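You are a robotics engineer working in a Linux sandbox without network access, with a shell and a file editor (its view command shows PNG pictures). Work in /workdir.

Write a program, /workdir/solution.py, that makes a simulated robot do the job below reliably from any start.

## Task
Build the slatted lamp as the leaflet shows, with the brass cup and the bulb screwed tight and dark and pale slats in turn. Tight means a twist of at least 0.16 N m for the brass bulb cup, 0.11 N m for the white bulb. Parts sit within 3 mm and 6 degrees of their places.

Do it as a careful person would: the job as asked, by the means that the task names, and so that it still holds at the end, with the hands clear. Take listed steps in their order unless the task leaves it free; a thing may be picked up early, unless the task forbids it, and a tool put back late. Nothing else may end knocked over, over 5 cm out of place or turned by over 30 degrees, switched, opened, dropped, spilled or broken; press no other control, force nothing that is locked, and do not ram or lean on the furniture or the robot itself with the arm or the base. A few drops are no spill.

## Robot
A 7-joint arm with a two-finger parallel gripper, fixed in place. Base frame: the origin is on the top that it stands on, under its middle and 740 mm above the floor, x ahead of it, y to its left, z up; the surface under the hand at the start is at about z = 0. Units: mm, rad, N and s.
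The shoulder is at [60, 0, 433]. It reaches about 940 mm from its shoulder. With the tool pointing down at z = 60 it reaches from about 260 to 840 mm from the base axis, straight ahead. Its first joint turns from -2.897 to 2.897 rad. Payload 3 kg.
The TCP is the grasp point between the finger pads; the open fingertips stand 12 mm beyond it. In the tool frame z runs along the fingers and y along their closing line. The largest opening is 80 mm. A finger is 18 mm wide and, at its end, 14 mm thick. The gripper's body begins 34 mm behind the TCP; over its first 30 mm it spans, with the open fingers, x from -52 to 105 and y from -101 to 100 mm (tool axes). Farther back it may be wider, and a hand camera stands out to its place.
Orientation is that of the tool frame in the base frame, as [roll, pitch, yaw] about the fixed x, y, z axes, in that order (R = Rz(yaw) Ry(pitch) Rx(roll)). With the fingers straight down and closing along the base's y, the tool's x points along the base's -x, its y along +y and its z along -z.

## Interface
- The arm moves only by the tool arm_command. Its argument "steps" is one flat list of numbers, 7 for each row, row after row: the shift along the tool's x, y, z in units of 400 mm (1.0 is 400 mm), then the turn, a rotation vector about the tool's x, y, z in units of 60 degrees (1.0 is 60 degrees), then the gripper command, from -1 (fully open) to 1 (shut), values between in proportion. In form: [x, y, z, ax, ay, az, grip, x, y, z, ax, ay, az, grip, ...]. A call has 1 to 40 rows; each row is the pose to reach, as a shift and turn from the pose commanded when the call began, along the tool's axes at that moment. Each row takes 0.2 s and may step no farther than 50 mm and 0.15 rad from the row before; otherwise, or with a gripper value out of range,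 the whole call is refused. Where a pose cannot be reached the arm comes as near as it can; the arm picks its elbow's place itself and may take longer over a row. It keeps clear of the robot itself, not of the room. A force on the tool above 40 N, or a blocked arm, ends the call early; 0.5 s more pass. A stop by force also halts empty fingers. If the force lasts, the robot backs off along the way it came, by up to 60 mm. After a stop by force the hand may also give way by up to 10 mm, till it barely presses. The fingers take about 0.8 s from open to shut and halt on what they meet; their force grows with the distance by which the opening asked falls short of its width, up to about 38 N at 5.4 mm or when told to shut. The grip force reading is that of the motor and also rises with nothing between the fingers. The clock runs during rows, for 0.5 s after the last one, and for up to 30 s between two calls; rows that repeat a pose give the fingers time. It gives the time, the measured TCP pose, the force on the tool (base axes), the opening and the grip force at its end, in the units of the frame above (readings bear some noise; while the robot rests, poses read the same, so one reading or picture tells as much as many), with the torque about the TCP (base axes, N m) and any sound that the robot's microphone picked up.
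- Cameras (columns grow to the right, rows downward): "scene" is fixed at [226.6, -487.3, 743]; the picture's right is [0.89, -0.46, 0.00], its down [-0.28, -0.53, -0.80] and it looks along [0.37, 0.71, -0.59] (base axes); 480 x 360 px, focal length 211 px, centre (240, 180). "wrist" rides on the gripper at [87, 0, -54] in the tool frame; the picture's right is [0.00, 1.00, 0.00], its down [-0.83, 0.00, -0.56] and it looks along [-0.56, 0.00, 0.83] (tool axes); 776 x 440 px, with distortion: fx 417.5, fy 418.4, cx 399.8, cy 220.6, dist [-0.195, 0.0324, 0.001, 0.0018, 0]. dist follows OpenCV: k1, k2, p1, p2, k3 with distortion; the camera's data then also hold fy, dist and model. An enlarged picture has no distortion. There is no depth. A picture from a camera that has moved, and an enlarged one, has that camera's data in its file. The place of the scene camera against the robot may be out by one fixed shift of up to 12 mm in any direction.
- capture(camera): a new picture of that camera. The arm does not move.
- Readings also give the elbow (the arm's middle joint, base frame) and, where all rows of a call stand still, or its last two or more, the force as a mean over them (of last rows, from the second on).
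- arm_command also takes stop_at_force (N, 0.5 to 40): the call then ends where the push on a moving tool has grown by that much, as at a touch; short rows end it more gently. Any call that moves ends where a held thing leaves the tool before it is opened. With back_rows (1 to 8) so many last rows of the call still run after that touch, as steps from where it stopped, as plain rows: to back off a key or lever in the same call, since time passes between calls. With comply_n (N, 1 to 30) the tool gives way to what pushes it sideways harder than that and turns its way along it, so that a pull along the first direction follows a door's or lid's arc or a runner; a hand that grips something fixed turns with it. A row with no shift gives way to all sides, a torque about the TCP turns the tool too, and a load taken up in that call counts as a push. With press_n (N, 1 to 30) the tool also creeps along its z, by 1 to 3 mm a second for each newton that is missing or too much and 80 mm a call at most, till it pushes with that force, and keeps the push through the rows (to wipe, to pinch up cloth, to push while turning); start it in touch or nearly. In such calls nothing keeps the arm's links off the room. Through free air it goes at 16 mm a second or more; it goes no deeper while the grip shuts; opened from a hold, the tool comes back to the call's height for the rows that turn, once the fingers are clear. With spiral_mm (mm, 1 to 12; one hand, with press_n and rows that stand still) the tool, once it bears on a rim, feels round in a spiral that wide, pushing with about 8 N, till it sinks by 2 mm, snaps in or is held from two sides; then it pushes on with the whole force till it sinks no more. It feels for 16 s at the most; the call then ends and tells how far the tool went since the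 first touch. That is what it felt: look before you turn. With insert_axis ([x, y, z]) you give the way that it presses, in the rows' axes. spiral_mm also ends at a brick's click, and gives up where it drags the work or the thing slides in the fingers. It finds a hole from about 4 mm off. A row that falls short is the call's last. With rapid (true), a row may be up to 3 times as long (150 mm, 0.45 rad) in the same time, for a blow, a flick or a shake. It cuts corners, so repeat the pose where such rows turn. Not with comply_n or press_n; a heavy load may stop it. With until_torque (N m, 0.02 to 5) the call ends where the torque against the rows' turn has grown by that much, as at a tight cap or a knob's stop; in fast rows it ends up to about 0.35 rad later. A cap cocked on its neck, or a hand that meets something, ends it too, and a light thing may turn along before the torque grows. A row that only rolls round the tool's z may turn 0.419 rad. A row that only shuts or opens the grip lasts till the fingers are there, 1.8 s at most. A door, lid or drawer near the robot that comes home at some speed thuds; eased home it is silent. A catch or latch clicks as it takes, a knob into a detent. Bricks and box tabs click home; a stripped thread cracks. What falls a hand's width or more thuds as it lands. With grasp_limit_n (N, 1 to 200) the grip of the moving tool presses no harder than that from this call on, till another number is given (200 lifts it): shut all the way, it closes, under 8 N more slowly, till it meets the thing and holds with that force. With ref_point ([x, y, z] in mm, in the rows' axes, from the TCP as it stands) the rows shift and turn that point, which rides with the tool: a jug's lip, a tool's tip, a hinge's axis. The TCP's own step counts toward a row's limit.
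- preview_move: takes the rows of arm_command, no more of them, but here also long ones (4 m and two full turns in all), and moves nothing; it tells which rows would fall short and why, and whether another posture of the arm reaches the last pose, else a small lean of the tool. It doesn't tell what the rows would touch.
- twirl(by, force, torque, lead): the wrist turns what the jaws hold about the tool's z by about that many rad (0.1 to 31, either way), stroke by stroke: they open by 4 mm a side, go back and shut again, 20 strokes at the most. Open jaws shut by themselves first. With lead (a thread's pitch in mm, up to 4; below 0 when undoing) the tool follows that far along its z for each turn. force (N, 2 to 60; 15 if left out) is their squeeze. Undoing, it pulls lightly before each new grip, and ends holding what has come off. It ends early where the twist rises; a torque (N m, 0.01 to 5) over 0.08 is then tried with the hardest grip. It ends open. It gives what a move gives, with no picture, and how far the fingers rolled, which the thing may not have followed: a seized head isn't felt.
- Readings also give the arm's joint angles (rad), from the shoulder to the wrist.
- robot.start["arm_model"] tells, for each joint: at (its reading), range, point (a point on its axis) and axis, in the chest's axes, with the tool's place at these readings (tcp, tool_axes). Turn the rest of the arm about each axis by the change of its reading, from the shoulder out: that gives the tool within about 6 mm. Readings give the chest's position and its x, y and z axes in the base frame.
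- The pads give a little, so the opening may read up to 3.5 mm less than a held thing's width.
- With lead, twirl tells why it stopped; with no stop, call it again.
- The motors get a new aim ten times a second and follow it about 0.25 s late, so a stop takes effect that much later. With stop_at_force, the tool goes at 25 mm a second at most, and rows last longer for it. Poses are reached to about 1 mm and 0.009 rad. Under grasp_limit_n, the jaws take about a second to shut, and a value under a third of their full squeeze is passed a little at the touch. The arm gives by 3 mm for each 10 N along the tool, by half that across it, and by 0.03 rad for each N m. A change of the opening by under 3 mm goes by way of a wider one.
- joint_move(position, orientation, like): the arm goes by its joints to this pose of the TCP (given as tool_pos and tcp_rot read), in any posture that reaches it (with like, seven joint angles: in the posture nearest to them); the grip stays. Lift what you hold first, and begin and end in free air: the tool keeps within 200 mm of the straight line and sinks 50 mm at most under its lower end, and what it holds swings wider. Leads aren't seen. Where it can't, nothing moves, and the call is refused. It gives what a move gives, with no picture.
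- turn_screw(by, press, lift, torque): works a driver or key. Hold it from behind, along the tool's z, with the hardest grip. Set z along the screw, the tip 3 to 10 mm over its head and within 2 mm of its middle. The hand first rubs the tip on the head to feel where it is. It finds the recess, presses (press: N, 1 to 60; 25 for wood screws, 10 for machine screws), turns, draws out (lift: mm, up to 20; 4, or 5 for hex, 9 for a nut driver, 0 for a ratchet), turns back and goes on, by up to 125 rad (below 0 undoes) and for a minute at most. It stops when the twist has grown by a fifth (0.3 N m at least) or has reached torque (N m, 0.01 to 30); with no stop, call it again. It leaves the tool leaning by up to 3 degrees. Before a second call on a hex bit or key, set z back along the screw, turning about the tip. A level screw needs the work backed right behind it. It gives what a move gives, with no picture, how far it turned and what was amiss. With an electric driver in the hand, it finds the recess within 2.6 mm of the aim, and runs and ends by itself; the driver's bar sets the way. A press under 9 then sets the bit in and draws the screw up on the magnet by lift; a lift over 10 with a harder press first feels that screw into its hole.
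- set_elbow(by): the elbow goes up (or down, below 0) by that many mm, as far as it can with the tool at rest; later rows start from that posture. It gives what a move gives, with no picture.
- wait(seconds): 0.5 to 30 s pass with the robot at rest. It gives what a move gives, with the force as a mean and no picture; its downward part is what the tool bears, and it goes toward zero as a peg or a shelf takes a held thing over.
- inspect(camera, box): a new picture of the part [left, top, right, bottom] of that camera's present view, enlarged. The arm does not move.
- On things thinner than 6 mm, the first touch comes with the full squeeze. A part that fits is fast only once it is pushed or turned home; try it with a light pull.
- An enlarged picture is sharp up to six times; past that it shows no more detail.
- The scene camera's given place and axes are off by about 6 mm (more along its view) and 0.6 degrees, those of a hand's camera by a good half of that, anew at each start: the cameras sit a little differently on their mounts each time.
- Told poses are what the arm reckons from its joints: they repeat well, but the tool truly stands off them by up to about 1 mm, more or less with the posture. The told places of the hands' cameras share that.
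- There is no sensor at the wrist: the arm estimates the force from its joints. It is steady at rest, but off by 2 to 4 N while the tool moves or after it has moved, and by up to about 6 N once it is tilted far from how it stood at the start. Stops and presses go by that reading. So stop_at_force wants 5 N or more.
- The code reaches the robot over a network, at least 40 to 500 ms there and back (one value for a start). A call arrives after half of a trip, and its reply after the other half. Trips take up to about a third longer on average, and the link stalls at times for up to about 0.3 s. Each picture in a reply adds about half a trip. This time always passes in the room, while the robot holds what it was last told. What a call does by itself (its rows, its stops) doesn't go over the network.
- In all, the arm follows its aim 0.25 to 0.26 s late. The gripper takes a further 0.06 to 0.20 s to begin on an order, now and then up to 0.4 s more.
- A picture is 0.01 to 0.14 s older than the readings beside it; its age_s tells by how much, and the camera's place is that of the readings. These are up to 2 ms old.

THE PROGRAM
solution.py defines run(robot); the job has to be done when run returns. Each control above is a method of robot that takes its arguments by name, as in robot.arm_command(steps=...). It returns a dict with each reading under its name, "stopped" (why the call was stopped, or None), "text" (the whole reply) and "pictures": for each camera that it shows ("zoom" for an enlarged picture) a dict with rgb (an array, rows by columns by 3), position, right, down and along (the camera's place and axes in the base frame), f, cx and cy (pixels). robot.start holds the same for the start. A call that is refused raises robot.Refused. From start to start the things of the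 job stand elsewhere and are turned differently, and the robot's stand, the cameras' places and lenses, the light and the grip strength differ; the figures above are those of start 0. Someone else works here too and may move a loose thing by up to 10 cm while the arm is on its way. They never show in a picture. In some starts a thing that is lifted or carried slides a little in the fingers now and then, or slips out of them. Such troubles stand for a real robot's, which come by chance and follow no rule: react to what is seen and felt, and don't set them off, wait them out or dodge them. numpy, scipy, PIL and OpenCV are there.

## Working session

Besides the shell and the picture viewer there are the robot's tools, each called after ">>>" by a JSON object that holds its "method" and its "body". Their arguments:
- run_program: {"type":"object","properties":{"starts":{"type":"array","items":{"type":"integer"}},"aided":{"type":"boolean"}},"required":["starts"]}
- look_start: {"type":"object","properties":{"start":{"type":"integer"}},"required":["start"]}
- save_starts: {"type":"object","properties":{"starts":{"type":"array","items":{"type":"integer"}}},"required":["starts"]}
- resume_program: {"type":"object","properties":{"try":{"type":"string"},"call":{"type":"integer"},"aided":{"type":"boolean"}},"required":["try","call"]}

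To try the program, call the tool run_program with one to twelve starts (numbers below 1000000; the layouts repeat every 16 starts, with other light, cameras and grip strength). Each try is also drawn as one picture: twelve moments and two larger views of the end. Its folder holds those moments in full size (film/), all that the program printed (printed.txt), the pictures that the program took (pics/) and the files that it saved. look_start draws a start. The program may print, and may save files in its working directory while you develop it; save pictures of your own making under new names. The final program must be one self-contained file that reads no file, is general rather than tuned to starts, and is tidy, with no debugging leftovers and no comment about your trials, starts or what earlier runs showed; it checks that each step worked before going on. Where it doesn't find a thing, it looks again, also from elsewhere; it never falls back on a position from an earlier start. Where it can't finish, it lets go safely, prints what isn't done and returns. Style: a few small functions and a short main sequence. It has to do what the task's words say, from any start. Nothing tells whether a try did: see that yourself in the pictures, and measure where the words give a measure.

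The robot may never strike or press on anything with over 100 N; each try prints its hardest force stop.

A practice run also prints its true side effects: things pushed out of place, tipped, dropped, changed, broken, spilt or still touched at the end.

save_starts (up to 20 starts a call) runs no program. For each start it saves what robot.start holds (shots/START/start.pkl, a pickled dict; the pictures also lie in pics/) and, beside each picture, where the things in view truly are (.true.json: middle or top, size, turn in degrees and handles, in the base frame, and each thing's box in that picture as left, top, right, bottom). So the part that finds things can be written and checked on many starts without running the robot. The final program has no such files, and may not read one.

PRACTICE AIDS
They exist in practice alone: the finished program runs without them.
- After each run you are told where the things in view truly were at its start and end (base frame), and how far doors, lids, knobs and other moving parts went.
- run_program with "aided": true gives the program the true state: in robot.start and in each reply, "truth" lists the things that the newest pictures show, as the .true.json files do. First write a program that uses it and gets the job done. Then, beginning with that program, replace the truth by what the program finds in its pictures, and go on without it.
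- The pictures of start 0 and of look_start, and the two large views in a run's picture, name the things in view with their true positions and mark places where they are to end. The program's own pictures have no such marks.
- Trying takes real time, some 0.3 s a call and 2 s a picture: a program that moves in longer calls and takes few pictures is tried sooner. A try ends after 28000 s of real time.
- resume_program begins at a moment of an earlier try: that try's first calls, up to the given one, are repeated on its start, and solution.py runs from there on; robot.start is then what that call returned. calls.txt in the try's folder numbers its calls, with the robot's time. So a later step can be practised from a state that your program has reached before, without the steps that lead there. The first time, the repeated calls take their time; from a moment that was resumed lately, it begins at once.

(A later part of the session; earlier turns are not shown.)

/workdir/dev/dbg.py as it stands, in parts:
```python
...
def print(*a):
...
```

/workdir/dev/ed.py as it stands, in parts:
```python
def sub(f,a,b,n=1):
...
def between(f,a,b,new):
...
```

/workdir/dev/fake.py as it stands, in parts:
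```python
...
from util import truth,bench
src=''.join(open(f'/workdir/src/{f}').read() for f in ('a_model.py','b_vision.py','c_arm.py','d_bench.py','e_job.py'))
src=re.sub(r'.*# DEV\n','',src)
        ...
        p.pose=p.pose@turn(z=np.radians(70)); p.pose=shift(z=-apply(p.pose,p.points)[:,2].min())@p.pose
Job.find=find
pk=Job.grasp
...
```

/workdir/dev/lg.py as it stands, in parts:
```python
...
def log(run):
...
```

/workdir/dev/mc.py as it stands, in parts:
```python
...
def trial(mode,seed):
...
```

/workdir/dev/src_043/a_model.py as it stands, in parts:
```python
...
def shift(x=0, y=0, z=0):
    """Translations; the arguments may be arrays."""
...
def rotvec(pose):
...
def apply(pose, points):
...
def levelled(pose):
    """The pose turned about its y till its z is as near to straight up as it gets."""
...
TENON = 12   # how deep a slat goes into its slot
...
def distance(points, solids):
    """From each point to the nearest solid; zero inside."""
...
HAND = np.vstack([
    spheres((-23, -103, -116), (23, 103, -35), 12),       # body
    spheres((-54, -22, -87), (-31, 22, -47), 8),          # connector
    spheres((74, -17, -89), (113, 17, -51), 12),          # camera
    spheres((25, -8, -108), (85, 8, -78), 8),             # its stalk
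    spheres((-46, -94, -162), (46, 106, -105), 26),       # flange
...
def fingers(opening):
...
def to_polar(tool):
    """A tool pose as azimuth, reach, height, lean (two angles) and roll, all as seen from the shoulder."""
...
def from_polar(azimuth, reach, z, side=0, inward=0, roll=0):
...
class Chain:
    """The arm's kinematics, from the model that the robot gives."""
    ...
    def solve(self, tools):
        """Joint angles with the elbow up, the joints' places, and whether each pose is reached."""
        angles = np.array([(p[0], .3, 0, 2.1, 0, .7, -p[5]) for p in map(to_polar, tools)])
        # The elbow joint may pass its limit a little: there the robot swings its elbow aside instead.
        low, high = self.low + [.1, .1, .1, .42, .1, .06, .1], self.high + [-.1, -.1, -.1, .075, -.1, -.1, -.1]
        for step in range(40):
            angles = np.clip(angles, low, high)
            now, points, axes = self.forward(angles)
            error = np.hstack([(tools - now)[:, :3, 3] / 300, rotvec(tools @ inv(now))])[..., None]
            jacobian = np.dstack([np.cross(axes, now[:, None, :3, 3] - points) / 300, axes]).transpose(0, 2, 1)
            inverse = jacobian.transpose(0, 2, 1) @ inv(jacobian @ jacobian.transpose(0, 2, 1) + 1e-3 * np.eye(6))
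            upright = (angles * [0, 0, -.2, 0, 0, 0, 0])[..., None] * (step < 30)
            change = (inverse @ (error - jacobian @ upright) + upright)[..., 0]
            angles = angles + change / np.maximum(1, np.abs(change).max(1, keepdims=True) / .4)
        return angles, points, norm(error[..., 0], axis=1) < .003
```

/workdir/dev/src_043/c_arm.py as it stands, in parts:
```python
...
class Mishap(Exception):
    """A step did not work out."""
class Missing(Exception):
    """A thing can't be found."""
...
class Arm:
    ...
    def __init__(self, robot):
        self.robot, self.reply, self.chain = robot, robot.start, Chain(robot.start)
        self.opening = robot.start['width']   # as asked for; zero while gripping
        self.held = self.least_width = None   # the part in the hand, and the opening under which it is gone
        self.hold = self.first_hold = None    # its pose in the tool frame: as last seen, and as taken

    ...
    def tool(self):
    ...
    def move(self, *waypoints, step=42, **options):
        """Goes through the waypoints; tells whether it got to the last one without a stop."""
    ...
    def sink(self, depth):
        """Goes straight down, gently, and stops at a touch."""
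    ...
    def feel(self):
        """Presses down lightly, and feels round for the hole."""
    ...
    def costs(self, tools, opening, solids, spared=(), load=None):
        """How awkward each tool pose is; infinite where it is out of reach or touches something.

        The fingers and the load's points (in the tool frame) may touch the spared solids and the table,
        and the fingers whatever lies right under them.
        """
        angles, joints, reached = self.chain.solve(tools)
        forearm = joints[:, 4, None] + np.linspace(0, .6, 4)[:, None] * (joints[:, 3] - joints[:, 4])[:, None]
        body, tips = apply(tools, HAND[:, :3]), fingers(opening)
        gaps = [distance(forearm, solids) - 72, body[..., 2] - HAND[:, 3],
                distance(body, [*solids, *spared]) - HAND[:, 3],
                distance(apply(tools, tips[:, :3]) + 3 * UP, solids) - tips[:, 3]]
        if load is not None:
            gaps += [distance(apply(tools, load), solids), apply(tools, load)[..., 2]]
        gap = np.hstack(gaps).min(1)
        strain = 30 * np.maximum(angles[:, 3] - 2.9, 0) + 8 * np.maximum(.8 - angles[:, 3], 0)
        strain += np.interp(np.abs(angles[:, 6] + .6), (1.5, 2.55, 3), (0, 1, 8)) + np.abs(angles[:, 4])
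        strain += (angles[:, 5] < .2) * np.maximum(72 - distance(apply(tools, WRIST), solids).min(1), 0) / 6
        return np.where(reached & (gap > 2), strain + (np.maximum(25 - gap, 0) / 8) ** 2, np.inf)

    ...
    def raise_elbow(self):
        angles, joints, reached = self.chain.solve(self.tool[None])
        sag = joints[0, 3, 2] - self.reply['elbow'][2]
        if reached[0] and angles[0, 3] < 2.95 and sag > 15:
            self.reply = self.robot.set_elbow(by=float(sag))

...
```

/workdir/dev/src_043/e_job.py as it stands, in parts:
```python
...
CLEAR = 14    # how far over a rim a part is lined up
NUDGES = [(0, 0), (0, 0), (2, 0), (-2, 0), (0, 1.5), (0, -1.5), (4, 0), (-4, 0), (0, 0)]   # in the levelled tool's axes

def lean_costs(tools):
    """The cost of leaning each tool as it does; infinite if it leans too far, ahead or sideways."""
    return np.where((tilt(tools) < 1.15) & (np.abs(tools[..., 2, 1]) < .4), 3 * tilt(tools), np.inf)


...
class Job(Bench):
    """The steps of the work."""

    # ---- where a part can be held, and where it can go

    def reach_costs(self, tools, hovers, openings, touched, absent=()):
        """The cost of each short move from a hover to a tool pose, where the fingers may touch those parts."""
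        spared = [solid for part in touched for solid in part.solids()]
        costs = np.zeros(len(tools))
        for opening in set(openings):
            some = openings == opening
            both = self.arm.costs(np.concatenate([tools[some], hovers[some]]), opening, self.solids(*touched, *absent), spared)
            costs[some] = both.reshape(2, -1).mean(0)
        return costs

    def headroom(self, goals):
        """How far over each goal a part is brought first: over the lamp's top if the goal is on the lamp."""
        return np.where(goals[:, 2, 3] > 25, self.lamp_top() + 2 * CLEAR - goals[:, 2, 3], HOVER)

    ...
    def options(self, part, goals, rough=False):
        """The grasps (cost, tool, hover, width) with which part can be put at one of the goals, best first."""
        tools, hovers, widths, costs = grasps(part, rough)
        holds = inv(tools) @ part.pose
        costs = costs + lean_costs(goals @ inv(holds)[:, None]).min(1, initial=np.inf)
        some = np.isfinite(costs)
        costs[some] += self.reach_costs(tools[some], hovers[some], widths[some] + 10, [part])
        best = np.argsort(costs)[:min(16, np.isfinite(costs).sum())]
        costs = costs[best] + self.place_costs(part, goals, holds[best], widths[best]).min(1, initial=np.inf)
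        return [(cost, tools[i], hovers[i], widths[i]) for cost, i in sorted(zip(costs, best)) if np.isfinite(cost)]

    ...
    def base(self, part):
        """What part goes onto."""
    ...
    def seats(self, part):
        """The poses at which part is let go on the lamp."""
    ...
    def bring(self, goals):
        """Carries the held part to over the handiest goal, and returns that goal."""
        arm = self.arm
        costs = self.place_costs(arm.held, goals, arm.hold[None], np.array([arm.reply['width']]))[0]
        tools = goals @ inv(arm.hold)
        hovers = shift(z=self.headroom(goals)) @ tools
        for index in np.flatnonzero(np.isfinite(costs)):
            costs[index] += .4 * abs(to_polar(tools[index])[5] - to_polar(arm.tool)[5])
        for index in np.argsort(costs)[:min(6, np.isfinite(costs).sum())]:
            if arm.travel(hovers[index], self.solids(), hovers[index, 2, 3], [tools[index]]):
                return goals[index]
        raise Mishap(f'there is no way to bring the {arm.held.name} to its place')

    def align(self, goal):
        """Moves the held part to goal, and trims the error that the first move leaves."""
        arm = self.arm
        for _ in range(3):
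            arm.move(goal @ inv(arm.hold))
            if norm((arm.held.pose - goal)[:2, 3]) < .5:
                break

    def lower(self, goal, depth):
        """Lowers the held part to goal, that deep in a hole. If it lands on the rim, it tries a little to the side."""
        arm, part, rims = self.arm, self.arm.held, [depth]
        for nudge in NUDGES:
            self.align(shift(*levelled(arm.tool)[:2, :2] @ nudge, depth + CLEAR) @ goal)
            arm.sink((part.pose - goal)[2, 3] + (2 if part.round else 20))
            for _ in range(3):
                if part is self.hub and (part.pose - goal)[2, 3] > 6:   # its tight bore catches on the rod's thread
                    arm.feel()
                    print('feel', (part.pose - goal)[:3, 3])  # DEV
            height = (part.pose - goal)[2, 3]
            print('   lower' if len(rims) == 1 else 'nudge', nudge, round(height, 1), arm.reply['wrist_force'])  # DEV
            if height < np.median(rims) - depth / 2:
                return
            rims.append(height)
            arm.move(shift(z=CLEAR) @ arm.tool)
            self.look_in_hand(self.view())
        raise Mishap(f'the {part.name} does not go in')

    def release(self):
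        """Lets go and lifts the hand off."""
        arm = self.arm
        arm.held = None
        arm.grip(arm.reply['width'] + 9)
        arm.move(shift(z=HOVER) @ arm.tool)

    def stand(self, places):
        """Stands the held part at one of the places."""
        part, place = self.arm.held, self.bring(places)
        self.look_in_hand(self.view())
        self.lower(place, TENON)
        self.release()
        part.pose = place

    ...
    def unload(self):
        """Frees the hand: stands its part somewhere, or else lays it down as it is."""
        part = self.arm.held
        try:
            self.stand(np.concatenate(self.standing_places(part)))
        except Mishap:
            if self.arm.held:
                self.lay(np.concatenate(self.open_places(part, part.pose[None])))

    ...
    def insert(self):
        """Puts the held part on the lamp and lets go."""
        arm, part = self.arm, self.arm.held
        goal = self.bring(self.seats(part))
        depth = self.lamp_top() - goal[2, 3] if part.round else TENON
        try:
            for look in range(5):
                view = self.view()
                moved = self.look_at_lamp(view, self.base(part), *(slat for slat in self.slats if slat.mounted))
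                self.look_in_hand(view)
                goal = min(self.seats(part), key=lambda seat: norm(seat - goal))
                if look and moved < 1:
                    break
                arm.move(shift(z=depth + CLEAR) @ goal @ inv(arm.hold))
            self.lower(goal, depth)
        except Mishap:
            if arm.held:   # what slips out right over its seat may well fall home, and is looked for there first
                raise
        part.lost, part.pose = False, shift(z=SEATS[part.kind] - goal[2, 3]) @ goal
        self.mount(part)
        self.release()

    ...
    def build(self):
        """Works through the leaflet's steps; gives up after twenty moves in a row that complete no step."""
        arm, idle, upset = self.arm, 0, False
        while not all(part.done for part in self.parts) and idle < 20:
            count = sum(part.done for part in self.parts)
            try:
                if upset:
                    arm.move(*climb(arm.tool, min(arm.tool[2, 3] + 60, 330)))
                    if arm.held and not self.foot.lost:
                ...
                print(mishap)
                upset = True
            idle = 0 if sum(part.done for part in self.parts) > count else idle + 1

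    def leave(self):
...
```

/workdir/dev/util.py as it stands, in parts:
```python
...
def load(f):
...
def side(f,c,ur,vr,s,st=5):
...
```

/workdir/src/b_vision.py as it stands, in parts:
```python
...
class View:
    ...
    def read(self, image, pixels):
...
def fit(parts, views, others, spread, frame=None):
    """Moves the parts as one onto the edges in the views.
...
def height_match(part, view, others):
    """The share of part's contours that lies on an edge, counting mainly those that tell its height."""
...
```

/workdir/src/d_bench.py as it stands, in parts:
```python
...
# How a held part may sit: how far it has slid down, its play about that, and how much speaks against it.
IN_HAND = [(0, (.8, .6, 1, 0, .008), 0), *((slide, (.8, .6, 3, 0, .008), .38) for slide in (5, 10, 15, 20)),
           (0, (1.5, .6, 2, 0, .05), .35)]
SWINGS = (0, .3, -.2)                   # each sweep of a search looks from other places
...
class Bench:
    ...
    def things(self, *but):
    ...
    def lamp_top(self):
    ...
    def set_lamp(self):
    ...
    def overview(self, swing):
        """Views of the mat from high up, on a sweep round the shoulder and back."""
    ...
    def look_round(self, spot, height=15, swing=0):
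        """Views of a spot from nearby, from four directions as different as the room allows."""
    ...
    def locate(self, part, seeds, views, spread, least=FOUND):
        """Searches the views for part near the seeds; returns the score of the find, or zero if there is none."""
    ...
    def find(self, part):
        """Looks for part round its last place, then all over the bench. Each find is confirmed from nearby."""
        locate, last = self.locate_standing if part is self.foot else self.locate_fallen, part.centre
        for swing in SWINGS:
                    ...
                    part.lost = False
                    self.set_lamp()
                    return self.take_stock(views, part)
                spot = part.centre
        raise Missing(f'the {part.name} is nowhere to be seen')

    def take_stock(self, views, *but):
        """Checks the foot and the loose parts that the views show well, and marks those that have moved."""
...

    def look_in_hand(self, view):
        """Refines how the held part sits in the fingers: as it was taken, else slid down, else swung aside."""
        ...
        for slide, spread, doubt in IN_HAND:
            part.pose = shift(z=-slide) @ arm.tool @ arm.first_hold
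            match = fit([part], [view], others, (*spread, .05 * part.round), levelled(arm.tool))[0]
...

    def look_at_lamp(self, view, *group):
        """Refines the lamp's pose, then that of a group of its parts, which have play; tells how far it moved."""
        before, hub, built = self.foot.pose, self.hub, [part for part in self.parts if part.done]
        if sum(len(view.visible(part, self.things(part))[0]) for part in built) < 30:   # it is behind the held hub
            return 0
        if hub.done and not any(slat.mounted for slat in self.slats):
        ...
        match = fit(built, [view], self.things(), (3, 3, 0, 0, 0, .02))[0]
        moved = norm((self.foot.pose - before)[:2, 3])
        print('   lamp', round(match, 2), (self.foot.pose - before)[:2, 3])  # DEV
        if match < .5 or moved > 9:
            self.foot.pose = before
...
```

```bash
cd /workdir && cat > /tmp/e1.py <<'E'
exec(open('dev/ed.py').read())
# kinematics: joint axes for the forearm's blade
sub('a_model.py','''"""Joint angles with the elbow up, the joints' places, and whether each pose is reached."""''','''"""Joint angles with the elbow up, the joints' places and axes, and whether each pose is reached."""''')
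sub('a_model.py',"return angles, points, norm(error[..., 0], axis=1) < .003\n\n","return angles, points, axes, norm(error[..., 0], axis=1) < .003\n")
sub('c_arm.py',"angles, joints, reached = self.chain.solve(tools)","angles, joints, axes, reached = self.chain.solve(tools)")
sub('c_arm.py',"angles, joints, reached = self.chain.solve(self.tool[None])","angles, joints, _, reached = self.chain.solve(self.tool[None])")
sub('c_arm.py',"""        body, tips = apply(tools, HAND[:, :3]), fingers(opening)
        gaps = [distance(forearm, solids) - 72, body[..., 2] - HAND[:, 3],
""","""        blade = forearm[:, :3] + 80 * axes[:, 5, None]   # the forearm passes the wrist on one side
        body, tips = apply(tools, HAND[:, :3]), fingers(opening)
        gaps = [distance(forearm, solids) - 72, distance(blade, solids) - 52, body[..., 2] - HAND[:, 3],
""")
sub('c_arm.py',"""        strain += (angles[:, 5] < .2) *""","""        strain += 15 * np.maximum(.3 - np.abs(angles[:, 5]), 0)   # a straight wrist follows its aim badly
        strain += (angles[:, 5] < .2) *""")
# find: forget a find that is not confirmed
between('d_bench.py','        locate, last = self.locate_standing if','    def take_stock','''        locate, last = self.locate_standing if part is self.foot else self.locate_fallen, part.pose
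        for swing in SWINGS:
            part.pose, swept = last, False
            for _ in range(4):
                spot = part.centre
                by_lamp = norm((spot - self.foot.centre)[:2]) < 110 and (swing <= 0 or part is self.foot)
                views = self.look_round(spot, self.lamp_top() - 110 if by_lamp else max(spot[2], 15), swing)
                if not locate(part, views):
                    part.pose = last
                    if swept or not locate(part, self.overview(swing)):
                        break
                    swept = True
                elif norm((part.centre - spot)[:2]) < 110:
                    part.lost = False
                    self.set_lamp()
                    return self.take_stock(views, part)
        raise Missing(f'the {part.name} is nowhere to be seen')

''')
sub('d_bench.py','''IN_HAND = [(0, (.8, .6, 1, 0, .008), 0), *((slide, (.8, .6, 3, 0, .008), .38) for slide in (5, 10, 15, 20)),
           (0, (1.5, .6, 2, 0, .05), .35)]''','''IN_HAND = [(0, (.8, .6, 1, 0, .008), 0), (0, (1.5, .6, 2, 0, .05), .35)]
SLID = [(slide, (.8, .6, 3, 0, .008), .38) for slide in (5, 10, 15, 20)]''')
between('d_bench.py','    def look_in_hand','    def look_at_lamp','''    def look_in_hand(self, view, ways):
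        """Refines how the held part sits in the fingers, going by the likeliest of these ways."""
        arm, part = self.arm, self.arm.held
        others, trials = self.things(part), []
        for slide, spread, doubt in ways:
            part.pose = shift(z=-slide) @ arm.tool @ arm.usual_hold
            match = fit([part], [view], others, (*spread, .05 * part.round), levelled(arm.tool))[0]
            trials.append((min(height_match(part, view, others), match + .1) - doubt, part.pose))
        score, part.pose = max(trials, key=lambda trial: trial[0])
        before = arm.tool @ arm.usual_hold  # DEV
        print('   hand' if part.pose is trials[0][1] else 'slid', part.name, [round(float(t[0]), 2) for t in trials], (part.pose - before)[:3, 3] @ levelled(arm.tool)[:3, :3], np.degrees(rotvec(part.pose @ inv(before))))  # DEV
        if score < .3:
            raise Mishap(f'the {part.name} has turned in the fingers')
        arm.hold = inv(arm.tool) @ part.pose
        if score > trials[0][0]:
            arm.usual_hold = arm.hold

''')
sub('d_bench.py','''"""Refines the lamp's pose, then that of a group of its parts, which have play; tells how far it moved."""''','''"""Refines the lamp's pose, then that of a group of its parts, which have play."""''')
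sub('d_bench.py',"""# it is behind the held hub
            return 0""","""# it is behind the held hub
            return""")
sub('d_bench.py',"""        moved = norm((self.foot.pose - before)[:2, 3])
""","")
sub('d_bench.py',"if match < .5 or moved > 9:","if match < .5 or norm((self.foot.pose - before)[:2, 3]) > 9:")
sub('d_bench.py',"""        self.set_lamp()
        return moved
""","""        self.set_lamp()
""")
sub('c_arm.py',"self.hold = self.first_hold = None    # its pose in the tool frame: as last seen, and as taken","self.hold = self.usual_hold = None    # its pose in the tool frame: as last seen, and as expected")
sub('e_job.py',"arm.first_hold","arm.usual_hold")
between('e_job.py','    def align(','    def release(','''    def align(self, goal):
        """Moves the held part to goal, and trims the error that the first move leaves."""
        arm = self.arm
        for _ in range(3):
            if norm((arm.held.pose - goal)[:2, 3]) > .5 or np.abs(rotvec(goal @ inv(arm.held.pose))).max() > .01:
                arm.move(goal @ inv(arm.hold))

    def sight(self, goal, ways=IN_HAND):
        """Looks at the held part, and at the lamp if goal is on it; returns where goal then is."""
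        part, view = self.arm.held, self.view()
        if on_lamp(goal):
            self.look_at_lamp(view, self.base(part), *(slat for slat in self.slats if slat.mounted))
            goal = min(self.seats(part), key=lambda seat: norm(seat - goal))
        self.look_in_hand(view, ways)
        return goal

    def aim(self, goal, height):
        """Brings the held part to that height over goal, till a fresh look shows it there; returns where goal is."""
        arm = self.arm
        for tolerance in (1.2, 1.5, 2, 2.5):
            arm.move(shift(z=height) @ goal @ inv(arm.hold))
            goal = self.sight(goal)
            print('   aim', (arm.held.pose - goal)[:3, 3])  # DEV
            if norm((arm.held.pose - goal)[:2, 3]) < tolerance:
                return goal
        raise Mishap(f'the {arm.held.name} does not line up with its place')

    def lower(self, goal, depth):
        """Lowers the held part to goal, that deep in a hole, and returns where goal is.

        If the part lands on the rim, the hand looks again and tries a little to the side.
        """
        arm, part, taken, rim = self.arm, self.arm.held, self.arm.hold, depth
        goal = self.sight(goal, IN_HAND + SLID)
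        for nudge in NUDGES:
            goal = self.aim(goal, depth + CLEAR)
            self.align(shift(*levelled(arm.tool)[:2, :2] @ nudge, depth + CLEAR) @ goal)
            arm.sink((arm.tool @ taken - goal)[2, 3] + (2 if part.round else 12))
            for _ in range(3):
                if part is self.hub and (part.pose - goal)[2, 3] > 6:   # its tight bore catches on the rod's thread
                    arm.feel()
                    print('feel', (part.pose - goal)[:3, 3])  # DEV
            height = (arm.tool @ taken - goal)[2, 3]
            print('   lower' if nudge is NUDGES[0] and rim is depth else 'nudge', nudge, round(height, 1), arm.reply['wrist_force'])  # DEV
            if -6 < height < rim - depth / 2:
                if part.round:
                    self.look_in_hand(self.view(), IN_HAND)
                return goal
            rim = max(rim, height)
            arm.move(shift(z=max(depth - height, 0) + CLEAR) @ arm.tool)
        raise Mishap(f'the {part.name} does not go in')

''')
between('e_job.py',"        part, place = self.arm.held, self.bring(places)","        self.release()\n        part.pose = place","""        part, place = self.arm.held, self.lower(self.bring(places), TENON)
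""")
between('e_job.py',"        depth = self.lamp_top() - goal[2, 3] if","        except Mishap:\n            if arm.held:   # what","""        try:
            goal = self.lower(goal, self.lamp_top() - goal[2, 3] if part.round else TENON)
""")
sub('e_job.py',"return np.where(goals[:, 2, 3] > 25, self.lamp_top()","return np.where(on_lamp(goals), self.lamp_top()")
sub('e_job.py',"def lean_costs(","""def on_lamp(goals):
    return goals[..., 2, 3] > 100


def lean_costs(""")
E
python3 /tmp/e1.py; grep -n "first_hold\|moved" src/*.py; sed -n 1,30p dev/srch2.py
```

```text
src/b_vision.py:120:        moved = self.pixels(middles[:, None] + .1 * np.eye(3)) - self.pixels(middles)[:, None]
src/b_vision.py:121:        shifts = np.einsum('nij,nj->ni', moved, normals) / .1
src/d_bench.py:223:        """Checks the foot and the loose parts that the views show well, and marks those that have moved."""
# offline test of the slat search on all logged searches: srch2.py half [filter]
exec(open('/workdir/dev/lg.py').read())
_print=print; SC=[]; print=lambda *a,**k:SC.append(float(a[2])) if a[0].strip()=="locate" else None
def groups(run):
    L=log(run); last=0
    for line in open(f'/workdir/runs/{run}/all.txt'):
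        m=re.match(r'\s*[\d.]+ #(\d+)\s+(.*)',line)
        if not m: continue
        n,text=int(m[1]),m[2]
        k=re.match(r'locate (\w+ slat)',text)
        if k and n>last:
            a=n-1
            while a>last and L[a-1]['by'][-3:]==L[n-1]['by'][-3:]: a-=1
            if n<=len(L) and n-a>1: yield a,L[a:n],k[1]
        if text.startswith('locate'): last=n
def cases(pat):
    for run in RUNS:
        for a,ls,name in groups(run):
            if re.search(pat,f'{run}:{a} {name}') and (run,a) not in SKIP: yield f'{run}:{a}',ls,name
RUNS=[r.split('/')[-1] for r in sorted(glob.glob('/workdir/runs/042*')+glob.glob('/workdir/runs/04[4-9]*')+glob.glob('/workdir/runs/05*')) if glob.glob(r+'/log.pkl')]
SKIP={('042_start252',a) for a in range(140,200)}
def setup(ls,name):
    b=job(ls[0]); T=list({tuple(t['centre']):t for l in ls if l['truth'] for t in l['truth'] if t['name']==name}.values())
    S=[s for s in b.slats if s.name==name and not s.mounted]
    def err(s): return min([norm(s.centre-t['centre']) for t in T],default=99)
    p=max(S,key=lambda s:(norm(s.pose[:3,:3]-np.eye(3))<1e-9,abs(s.pose[2,2])<.97 and err(s)>6,min(err(s),50)))
    T=[t for t in T if all(norm(s.centre-t['centre'])>12 for s in b.slats if s is not p and s.name==name)]
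    p.lost=True
    return b,p,T
if __name__=='__main__':
```

```bash
cd /workdir && cat > /tmp/e2.py <<'E'
exec(open('dev/ed.py').read())
sub('e_job.py',"""            if norm((arm.held.pose - goal)[:2, 3]) > .5 or np.abs(rotvec(goal @ inv(arm.held.pose))).max() > .01:
""","""            if norm((arm.held.pose - goal)[:2, 3]) > .5:
""")
sub('e_job.py','''"""Moves the held part to goal, and trims the error that the first move leaves."""''','''"""Shifts the held part to goal, and trims the error that the move leaves."""''')
sub('e_job.py','''    """The steps of the work."""

''','''    """The steps of the work."""

    def __init__(self, robot):
        super().__init__(robot)
        self.dice, self.whim = np.random.default_rng(0), 0   # after mishaps, grasps are chosen more and more at random

''')
sub('e_job.py',"""        costs = costs + lean_costs(goals @ inv(holds)[:, None]).min(1, initial=np.inf)
""","""        costs = costs + lean_costs(goals @ inv(holds)[:, None]).min(1, initial=np.inf)
        costs += self.dice.uniform(0, self.whim, len(costs))
""")
sub('e_job.py',"""            costs[index] += .4 * abs(to_polar(tools[index])[5] - to_polar(arm.tool)[5])
""","""            costs[index] += .4 * abs(to_polar(tools[index])[5] - to_polar(arm.tool)[5]) + self.dice.uniform(0, self.whim)
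""")
sub('e_job.py',"""                upset = True
            idle = 0 if sum(part.done for part in self.parts) > count else idle + 1
""","""                upset, self.whim = True, min(2 * self.whim + .5, 8)
            idle += 1
            if sum(part.done for part in self.parts) > count:
                idle = self.whim = 0
""")
sub('e_job.py',"""        if part.round:
                    self.look_in_hand(self.view(), IN_HAND)""","""        if part.round:   # it may have tipped off the rim instead
                    self.look_in_hand(self.view(), IN_HAND)""")
sub('e_job.py',"    def sight(self, goal, ways=IN_HAND):","    def sight(self, goal, ways):")
sub('e_job.py',"goal = self.sight(goal)\n","goal = self.sight(goal, IN_HAND)\n")
E
python3 /tmp/e2.py; cp -r dev/src_043 /tmp/old; sed -i 's/^Job.find=find/Job.find=find\nJob.align=lambda *a:None/' dev/fake.py; time bash dev/par.sh dev/fake.py
```

```text
Still running in the background as job /tmp/bash_jobs.1000/5f3e838a289f (pid 11103).
```

```bash
cat /tmp/bash_jobs.1000/5f3e838a289f/stdout /tmp/bash_jobs.1000/5f3e838a289f/stderr
```

```text
0 88 943 co[r820 t24 w56] ba di sp hu[r824 t24 w32] cu[r443 t8 w30] bu w <the walnut slat does not go in> w <the walnut slat does not go in> w <the walnut slat does not go in> w <the walnut slat does not go in> w[r569 t0 w30] <the walnut slat does not go in> w[r569 t0 w30] <the walnut slat does not go in> w <the walnut slat does not go in> <Not in place: walnut slat, walnut slat, >
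2 86 903 co ba[r514 t8 w49] di[r519 t8 w50] sp hu cu bu[r429 t8 w44] w <the walnut slat does not go in> w <the walnut slat does not go in> w <the walnut slat does not go in> w <the walnut slat does not go in> w[r536 t8 w8] <the walnut slat does not go in> w <the walnut slat does not go in> w <the walnut slat does not go in> <Not in place: walnut slat, walnut slat, >
4 107 931 co ba[r232 t8 w49] di sp[r361 t8 w40] hu[r391 t8 w32] cu[r460 t8 w30] bu w <the walnut slat does not go in> w <the walnut slat does not go in> w <the walnut slat does not go in> w <the walnut slat does not go in> w <the walnut slat does not go in> w <the walnut slat does not go in> w[r670 t8 w8] <the walnut slat does not go in> <Not in place: walnut slat, walnut slat, >
6 129 932 co ba di sp hu[r782 t8 w32] cu bu w <the walnut slat does not go in> w <the walnut slat does not go in> w <the walnut slat does not go in> w[r636 t8 w8] <the walnut slat does not go in> w[r614 t8 w8] <the walnut slat does not go in> w <the walnut slat does not go in> w[r386 t8 w8] <the walnut slat does not go in> <Not in place: walnut slat, walnut slat, >
8 102 958 fo[r305 t8 w10] [353. -85.]=>[435.  55.] co ba di sp hu[r792 t8 w32] cu[r800 t8 w30] bu w[r363 t8 w8] <the walnut slat does not go in> w <the walnut slat does not go in> w <the walnut slat does not go in> w <the walnut slat does not go in> w <the walnut slat does not go in> w[r594 t8 w8] <the walnut slat does not go in> w[r594 t8 w8] <the walnut slat does not go in> <Not in place: walnut slat, walnut slat, >
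10 87 936 co ba[r498 t8 w49] di[r437 t8 w50] sp[r492 t8 w40] hu[r824 t24 w32] cu bu w[r298 t16 w8] <the walnut slat does not go in> w <the walnut slat does not go in> w <the walnut slat does not go in> w <the walnut slat does not go in> w[r515 t0 w30] <the walnut slat does not go in> w[r472 t0 w30] <the walnut slat does not go in> w[r540 t8 w8] <the walnut slat does not go in> <Not in place: walnut slat, walnut slat, >
12 101 943 fo [571. 189.]=>[475. -25.] co ba[r457 t8 w49] di sp[r415 t8 w40] hu[r193 t24 w32] cu bu w <the walnut slat does not go in> w <the walnut slat does not go in> w <the walnut slat does not go in> w <the walnut slat does not go in> w <the walnut slat does not go in> w <the walnut slat does not go in> w[r467 t0 w30] <the walnut slat does not go in> <Not in place: walnut slat, walnut slat, >
14 105 926 co[r450 t8 w56] ba di sp hu cu bu w <the walnut slat does not go in> w <the walnut slat does not go in> w <the walnut slat does not go in> w <the walnut slat does not go in> w[r599 t0 w30] <the walnut slat does not go in> w[r511 t0 w30] <the walnut slat does not go in> w[r511 t0 w30] <the walnut slat does not go in> <Not in place: walnut slat, walnut slat, >
1 79 920 co[r421 t8 w56] ba di[r613 t8 w50] sp[r810 t16 w40] hu[r790 t8 w32] cu bu[r463 t8 w44] w[r342 t8 w8] <the walnut slat does not go in> w <the walnut slat does not go in> w <the walnut slat does not go in> w <the walnut slat does not go in> w <the walnut slat does not go in> w <the walnut slat does not go in> w[r560 t8 w8] <the walnut slat does not go in> <Not in place: walnut slat, walnut slat, >
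3 89 943 co[r424 t8 w56] ba di[r222 t16 w50] sp hu cu bu[r335 t8 w44] w <the walnut slat does not go in> w <the walnut slat does not go in> w <the walnut slat does not go in> w <the walnut slat does not go in> w[r517 t8 w8] <the walnut slat does not go in> w[r450 t8 w8] <the walnut slat does not go in> w <the walnut slat does not go in> <Not in place: walnut slat, walnut slat, >
5 113 931 co[r550 t8 w56] ba di sp hu[r843 t32 w32] cu[r465 t8 w30] bu[r590 t8 w44] w <the walnut slat does not go in> w <the walnut slat does not go in> w <the walnut slat does not go in> w <the walnut slat does not go in> w <the walnut slat does not go in> w <the walnut slat does not go in> w[r612 t8 w8] <the walnut slat does not go in> <Not in place: walnut slat, walnut slat, >
7 109 897 co[r507 t8 w56] ba di[r485 t8 w50] sp[r374 t8 w40] hu cu bu w <the walnut slat does not go in> w <the walnut slat does not go in> w <the walnut slat does not go in> w <the walnut slat does not go in> w[r394 t8 w8] <the walnut slat does not go in> w <the walnut slat does not go in> w <the walnut slat does not go in> <Not in place: walnut slat, walnut slat, >
9 125 938 co ba di[r454 t8 w50] sp[r118 t48 w40] hu cu[r344 t8 w30] bu[r448 t8 w44] w <the walnut slat does not go in> w <the walnut slat does not go in> w <the walnut slat does not go in> w <the walnut slat does not go in> w <the walnut slat does not go in> w <the walnut slat does not go in> w <the walnut slat does not go in> <Not in place: walnut slat, walnut slat, >
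11 101 943 co ba di sp[r501 t8 w40] hu cu[r803 t8 w30] bu w <the walnut slat does not go in> w <the walnut slat does not go in> w <the walnut slat does not go in> w <the walnut slat does not go in> w <the walnut slat does not go in> w <the walnut slat does not go in> w <the walnut slat does not go in> <Not in place: walnut slat, walnut slat, >
13 99 921 co ba di[r364 t8 w50] sp[r419 t8 w40] hu cu[r461 t8 w30] bu w <the walnut slat does not go in> w <the walnut slat does not go in> w <the walnut slat does not go in> w <the walnut slat does not go in> w <the walnut slat does not go in> w[r496 t0 w30] <the walnut slat does not go in> w <the walnut slat does not go in> <Not in place: walnut slat, walnut slat, >
15 97 923 co[r580 t8 w56] ba di[r831 t24 w50] sp[r639 t8 w40] hu[r809 t16 w32] cu bu w <the walnut slat does not go in> w <the walnut slat does not go in> w <the walnut slat does not go in> w <the walnut slat does not go in> w <the walnut slat does not go in> w[r517 t8 w8] <the walnut slat does not go in> w <the walnut slat does not go in> <Not in place: walnut slat, walnut slat, >

real	13m30.576s
user	26m7.744s
sys	0m28.877s
```

```bash
cd /workdir && cat > /tmp/q6.py <<'E'
exec(open('/workdir/dev/lg.py').read())
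ch=Chain(pickle.load(open('/workdir/shots/0/start.pkl','rb')))
R=np.arange(300,760,40)
for lean in (0,-.14,.14,-.28):
  print('lean',lean,R)
  for z in (20,100,160,220,260,320,400):
    a,_,_,ok=ch.solve(from_polar(0,R,z,0,lean))
    print(z,' '.join(f'{q[5]:5.2f}/{q[1]:5.2f}' if k else '     -     ' for q,k in zip(a,ok)))
E
python3 /tmp/q6.py; cat runs/043_start256/calls.txt | head -5; cat dev/r256b.py | head -40
```

```text
lean 0 [300 340 380 420 460 500 540 580 620 660 700 740]
20 -0.36/ 0.72 -0.25/ 0.71 -0.15/ 0.71 -0.06/ 0.72  0.04/ 0.75  0.13/ 0.79  0.22/ 0.83  0.31/ 0.89  0.40/ 0.96  0.50/ 1.04  0.62/ 1.14  0.77/ 1.27
100 -0.15/ 0.36 -0.06/ 0.38  0.02/ 0.41  0.10/ 0.45  0.17/ 0.50  0.25/ 0.55  0.33/ 0.61  0.41/ 0.68  0.49/ 0.76  0.59/ 0.84  0.69/ 0.94  0.81/ 1.07
160  0.08/ 0.06  0.13/ 0.12  0.19/ 0.18  0.25/ 0.25  0.31/ 0.32  0.37/ 0.39  0.44/ 0.46  0.51/ 0.54  0.58/ 0.62  0.67/ 0.71  0.76/ 0.82  0.87/ 0.95
220  0.35/-0.25  0.36/-0.13  0.39/-0.04  0.42/ 0.06  0.46/ 0.14  0.51/ 0.23  0.56/ 0.32  0.62/ 0.41  0.69/ 0.50  0.76/ 0.60  0.85/ 0.71  0.95/ 0.84
260  0.54/-0.43  0.52/-0.29  0.52/-0.17  0.54/-0.06  0.57/ 0.04  0.61/ 0.14  0.65/ 0.23  0.71/ 0.33  0.77/ 0.43  0.84/ 0.53  0.92/ 0.65  1.02/ 0.78
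320  0.80/-0.63  0.75/-0.47  0.73/-0.33  0.73/-0.21  0.74/-0.09  0.76/ 0.01  0.80/ 0.12  0.84/ 0.23  0.89/ 0.33  0.95/ 0.45  1.03/ 0.57  1.13/ 0.72
400  1.08/-0.79  1.02/-0.63  0.98/-0.48  0.96/-0.35  0.96/-0.22  0.97/-0.11  0.99/ 0.01  1.02/ 0.12  1.07/ 0.24  1.12/ 0.37  1.20/ 0.50  1.30/ 0.66
lean -0.14 [300 340 380 420 460 500 540 580 620 660 700 740]
20      -      -0.49/ 0.77 -0.39/ 0.76 -0.29/ 0.76 -0.19/ 0.78 -0.10/ 0.80 -0.01/ 0.84  0.09/ 0.89  0.18/ 0.95  0.28/ 1.01  0.39/ 1.10  0.51/ 1.21
100 -0.41/ 0.44 -0.31/ 0.43 -0.22/ 0.45 -0.13/ 0.48 -0.05/ 0.51  0.03/ 0.56  0.11/ 0.61  0.19/ 0.67  0.27/ 0.74  0.36/ 0.82  0.46/ 0.90  0.57/ 1.01
160 -0.17/ 0.10 -0.10/ 0.15 -0.04/ 0.20  0.02/ 0.26  0.09/ 0.31  0.15/ 0.38  0.22/ 0.45  0.29/ 0.52  0.37/ 0.59  0.45/ 0.68  0.53/ 0.77  0.63/ 0.88
220      -       0.15/-0.14  0.17/-0.05  0.21/ 0.04  0.25/ 0.13  0.30/ 0.21  0.35/ 0.29  0.41/ 0.38  0.47/ 0.46  0.55/ 0.56  0.62/ 0.66  0.72/ 0.77
260      -       0.33/-0.32  0.32/-0.20  0.34/-0.09  0.37/ 0.01  0.40/ 0.10  0.45/ 0.20  0.50/ 0.29  0.55/ 0.38  0.62/ 0.48  0.69/ 0.59  0.78/ 0.71
320  0.65/-0.72  0.58/-0.54  0.55/-0.39  0.54/-0.26  0.55/-0.14  0.57/-0.03  0.60/ 0.07  0.63/ 0.18  0.68/ 0.28  0.74/ 0.39  0.81/ 0.50  0.89/ 0.63
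400  0.96/-0.90  0.88/-0.72  0.82/-0.56  0.79/-0.42  0.78/-0.29  0.78/-0.17  0.80/-0.05  0.83/ 0.06  0.86/ 0.17  0.91/ 0.29  0.97/ 0.42  1.05/ 0.55
lean 0.14 [300 340 380 420 460 500 540 580 620 660 700 740]
20 -0.12/ 0.67 -0.02/ 0.67  0.08/ 0.68  0.17/ 0.71  0.26/ 0.75  0.34/ 0.79  0.43/ 0.85  0.53/ 0.91  0.63/ 0.99  0.74/ 1.08  0.87/ 1.20  1.07/ 1.41
100  0.08/ 0.33  0.17/ 0.36  0.24/ 0.41  0.32/ 0.45  0.39/ 0.51  0.47/ 0.57  0.55/ 0.64  0.63/ 0.71  0.71/ 0.80  0.81/ 0.89  0.93/ 1.01  1.08/ 1.18
160  0.30/ 0.06  0.35/ 0.13  0.40/ 0.20  0.46/ 0.27  0.52/ 0.34  0.58/ 0.41  0.65/ 0.49  0.72/ 0.58  0.80/ 0.67  0.89/ 0.77  0.99/ 0.89  1.13/ 1.05
220  0.54/-0.20  0.55/-0.10  0.58/ 0.00  0.62/ 0.09  0.66/ 0.18  0.71/ 0.27  0.77/ 0.36  0.83/ 0.46  0.90/ 0.56  0.98/ 0.66  1.08/ 0.79  1.21/ 0.95
260  0.70/-0.36  0.70/-0.23  0.71/-0.12  0.73/-0.01  0.76/ 0.09  0.81/ 0.19  0.85/ 0.28  0.91/ 0.38  0.98/ 0.49  1.05/ 0.60  1.15/ 0.73  1.27/ 0.90
320  0.94/-0.54  0.91/-0.39  0.90/-0.26  0.90/-0.14  0.92/-0.03  0.95/ 0.08  0.99/ 0.18  1.04/ 0.29  1.10/ 0.40  1.17/ 0.53  1.26/ 0.67  1.39/ 0.85
400  1.21/-0.68  1.16/-0.53  1.14/-0.40  1.13/-0.27  1.13/-0.15  1.15/-0.03  1.18/ 0.08  1.22/ 0.20  1.27/ 0.32  1.34/ 0.46  1.43/ 0.62  1.59/ 0.84
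lean -0.28 [300 340 380 420 460 500 540 580 620 660 700 740]
20      -           -           -      -0.52/ 0.82 -0.42/ 0.83 -0.32/ 0.84 -0.23/ 0.87 -0.13/ 0.91 -0.04/ 0.96  0.06/ 1.02  0.16/ 1.09  0.28/ 1.18
100      -           -      -0.46/ 0.52 -0.37/ 0.53 -0.28/ 0.55 -0.20/ 0.59 -0.11/ 0.63 -0.03/ 0.68  0.05/ 0.74  0.14/ 0.81  0.23/ 0.89  0.34/ 0.98
160      -      -0.36/ 0.21 -0.29/ 0.25 -0.21/ 0.29 -0.14/ 0.34 -0.07/ 0.39  0.00/ 0.45  0.07/ 0.52  0.15/ 0.59  0.23/ 0.67  0.31/ 0.75  0.40/ 0.85
220      -      -0.09/-0.12 -0.06/-0.03 -0.02/ 0.05  0.03/ 0.13  0.08/ 0.21  0.13/ 0.29  0.19/ 0.36  0.26/ 0.45  0.33/ 0.53  0.40/ 0.63  0.49/ 0.73
260      -       0.11/-0.33  0.11/-0.20  0.12/-0.10  0.15/ 0.00  0.19/ 0.09  0.23/ 0.18  0.28/ 0.27  0.34/ 0.36  0.40/ 0.45  0.47/ 0.55  0.55/ 0.66
320      -       0.40/-0.59  0.36/-0.43  0.34/-0.29  0.34/-0.17  0.36/-0.06  0.39/ 0.04  0.42/ 0.14  0.47/ 0.24  0.52/ 0.35  0.58/ 0.45  0.66/ 0.57
400  0.83/-1.00  0.72/-0.80  0.65/-0.63  0.61/-0.48  0.59/-0.34  0.59/-0.22  0.60/-0.10  0.62/ 0.01  0.65/ 0.12  0.70/ 0.23  0.75/ 0.35  0.82/ 0.48
1 0.9 s arm_command
2 2.4 s joint_move
3 2.9 s preview_move
4 7.2 s arm_command
5 7.3 s capture
exec(open('/workdir/dev/lg.py').read())
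S=pickle.load(open('/workdir/shots/256/start.pkl','rb'))
class R: start=S; Refused=KeyError
b=Job(R); b.correction,P,E=pickle.load(open('/tmp/r256.pkl','rb'))
for p,q in zip([*b.parts,b.rack,b.block,b.leaflet],P): p.pose=q
cone=b.parts[1]; arm=b.arm
def at(i):
    T=E[i]['tool']; arm.reply=dict(arm.reply,tool_pos=T[:3,3],tcp_rot=Rotation.from_matrix(T[:3,:3]).as_euler('xyz'),width=54)
g=E[18]['tool']@shift(z=45)@shift(0,0,0); g=shift(-.14,-.99,-.27)@g
arm.held=cone; arm.hold=arm.first_hold=inv(g)@cone.pose; print(arm.hold,b.foot.pose[:3,3])
I=[]
for i in range(19,27):
    at(i); cone.pose=arm.tool@arm.hold; v=view(E[i],b.correction); print(i,arm.tool[:3,3],'cone',cone.pose[:3,3])
    try: b.look_at_lamp(v,b.foot)
    except Mishap as m: print(m)
    b.look_in_hand(v); print('      foot',b.foot.pose[:3,3],'cone',cone.pose[:3,3])
    I.append(draw(v,[b.foot,cone],s=2)[:,500:1100])
cv2.imwrite('/workdir/dev/a.png',np.vstack([np.hstack(I[:3]),np.hstack(I[3:6])]))
```

```bash
cd /workdir && cat > /tmp/q6.py <<'E'
exec(open('/workdir/dev/lg.py').read())
ch=Chain(pickle.load(open('/workdir/shots/0/start.pkl','rb')))
c,P,E=pickle.load(open('/tmp/r256.pkl','rb'))
for i in range(18,28):
    T=E[i]['tool']; print(i,to_polar(T),ch.solve(T[None])[0][0])
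# all lamp looks in logged runs: how near to the double singularity were they?
out=[]
for d in sorted(glob.glob('/workdir/runs/036*')+glob.glob('/workdir/runs/042*')):
    try: L=pickle.load(open(d+'/log.pkl','rb'))
    except Exception: continue
    Ls=[l for l in L if 'insert' in l['by']]
    if not Ls: continue
    a=ch.solve(np.array([l['tool'] for l in Ls]))[0]
    h=np.hypot(a[:,1],a[:,5]); print(d[-12:],len(Ls),np.sort(h)[:6],np.sort(np.abs(a[:,5]))[:6])
E
python3 /tmp/q6.py
```

```text
18 [  0.58 803.41  59.65   0.02  -0.28   0.06] [ 0.57  1.3   0.    1.04  0.04  0.53 -0.09]
19 [  0.79 389.75 233.01  -0.    -0.28  -0.01] [ 0.78 -0.06  0.    2.92 -0.01  0.    0.01]
20 [  0.78 387.81 217.59  -0.    -0.27  -0.  ] [ 0.78 -0.    0.    2.92 -0.01 -0.05  0.01]
21 [  0.77 385.67 216.36   0.    -0.26   0.01] [ 0.8  -0.   -0.    2.92  0.1  -0.04 -0.08]
22 [  0.75 380.41 214.55   0.01  -0.26   0.03] [ 0.86 -0.   -0.    2.92  0.45 -0.04 -0.37]
23 [  0.77 374.39 212.95   0.    -0.27   0.01] [ 0.96 -0.01 -0.09  2.94  0.39 -0.06 -0.3 ]
24 [  0.78 377.53 217.55   0.    -0.27   0.01] [ 0.78 -0.02 -0.    2.95  0.   -0.06 -0.02]
25 [  0.79 379.34 217.66   0.01  -0.28   0.02] [ 1.01 -0.   -0.04  2.9   0.73 -0.05 -0.58]
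26 [  0.78 381.44 216.7    0.    -0.27   0.02] [ 0.85 -0.01 -0.01  2.93  0.25 -0.05 -0.21]
27 [  0.78 377.23 216.97  -0.    -0.03   0.01] [ 0.78 -0.04 -0.    2.82 -0.    0.32 -0.01]
036_start201 35 [0.83 0.85 0.85 0.85 0.86 0.87] [0.65 0.68 0.69 0.72 0.73 0.73]
036_start208 41 [0.02 0.03 0.04 0.04 0.04 0.05] [0.01 0.02 0.02 0.02 0.02 0.02]
036_start230 31 [0.33 0.36 0.37 0.52 0.53 0.53] [0.27 0.33 0.36 0.48 0.5  0.5 ]
036_start231 31 [0.61 0.61 0.61 0.61 0.62 0.62] [0.55 0.55 0.56 0.57 0.57 0.57]
036_start234 31 [0.37 0.4  0.41 0.43 0.46 0.48] [0.37 0.39 0.4  0.42 0.45 0.46]
036_start236 30 [0.4  0.42 0.43 0.44 0.44 0.45] [0.4  0.42 0.42 0.42 0.44 0.44]
036_start238 48 [0.28 0.3  0.31 0.33 0.35 0.36] [0.28 0.29 0.31 0.33 0.35 0.35]
036_start239 32 [0.07 0.09 0.14 0.22 0.23 0.42] [0.04 0.09 0.12 0.2  0.2  0.41]
036_start240 33 [0.13 0.16 0.17 0.18 0.41 0.42] [0.13 0.15 0.16 0.17 0.41 0.42]
036_start241 38 [0.11 0.13 0.23 0.28 0.29 0.3 ] [0.05 0.09 0.22 0.24 0.27 0.27]
036_start242 30 [0.37 0.4  0.4  0.42 0.42 0.45] [0.36 0.39 0.39 0.41 0.41 0.43]
036_start243 31 [0.43 0.44 0.45 0.45 0.49 0.49] [0.42 0.44 0.45 0.45 0.49 0.49]
042_start244 21 [0.58 0.59 0.59 0.59 0.6  0.6 ] [0.53 0.54 0.54 0.54 0.56 0.56]
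042_start245 8 [0.45 0.45 0.48 0.5  0.58 0.62] [0.45 0.45 0.48 0.5  0.57 0.62]
042_start246 17 [0.34 0.35 0.52 0.53 0.54 0.54] [0.31 0.33 0.48 0.5  0.51 0.51]
042_start247 31 [0.59 0.6  0.61 0.61 0.61 0.62] [0.54 0.55 0.55 0.55 0.56 0.57]
042_start248 25 [0.25 0.29 0.3  0.36 0.38 0.4 ] [0.21 0.24 0.29 0.35 0.36 0.37]
042_start249 31 [0.7  0.74 0.74 0.83 0.86 0.86] [0.59 0.59 0.67 0.72 0.74 0.74]
042_start250 30 [0.36 0.4  0.41 0.41 0.42 0.42] [0.35 0.39 0.4  0.41 0.41 0.41]
042_start251 28 [0.4  0.41 0.53 0.53 0.54 0.55] [0.38 0.4  0.48 0.49 0.51 0.51]
042_start252 32 [0.4  0.42 0.43 0.44 0.44 0.45] [0.4  0.42 0.43 0.44 0.44 0.44]
042_start253 18 [0.44 0.46 0.46 0.46 0.47 0.5 ] [0.43 0.45 0.45 0.45 0.46 0.49]
042_start254 16 [0.39 0.39 0.4  0.4  0.41 0.42] [0.39 0.39 0.4  0.4  0.41 0.42]
042_start255 15 [0.08 0.09 0.17 0.24 0.25 0.25] [0.06 0.09 0.16 0.22 0.22 0.23]
```

```bash
cd /workdir && cat > /tmp/e3.py <<'E'
exec(open('dev/ed.py').read())
sub('c_arm.py',"""        strain += 15 * np.maximum(.3 - np.abs(angles[:, 5]), 0)   # a straight wrist follows its aim badly
""","""        strain += 15 * np.maximum(.35 - norm(angles[:, [1, 5]], axis=1), 0)   # with both straight, the arm wanders
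""")
E
python3 /tmp/e3.py; sed -i 's/^Job.align=.*/def lower(s,g,d): s.arm.move(g@inv(s.arm.hold)); return g\nJob.lower=lower/' dev/fake.py; bash dev/build.sh; (bash dev/par.sh dev/fake.py > /tmp/fake.txt 2>&1 &) ; sleep 1
```

```text
1572 solution.py
```

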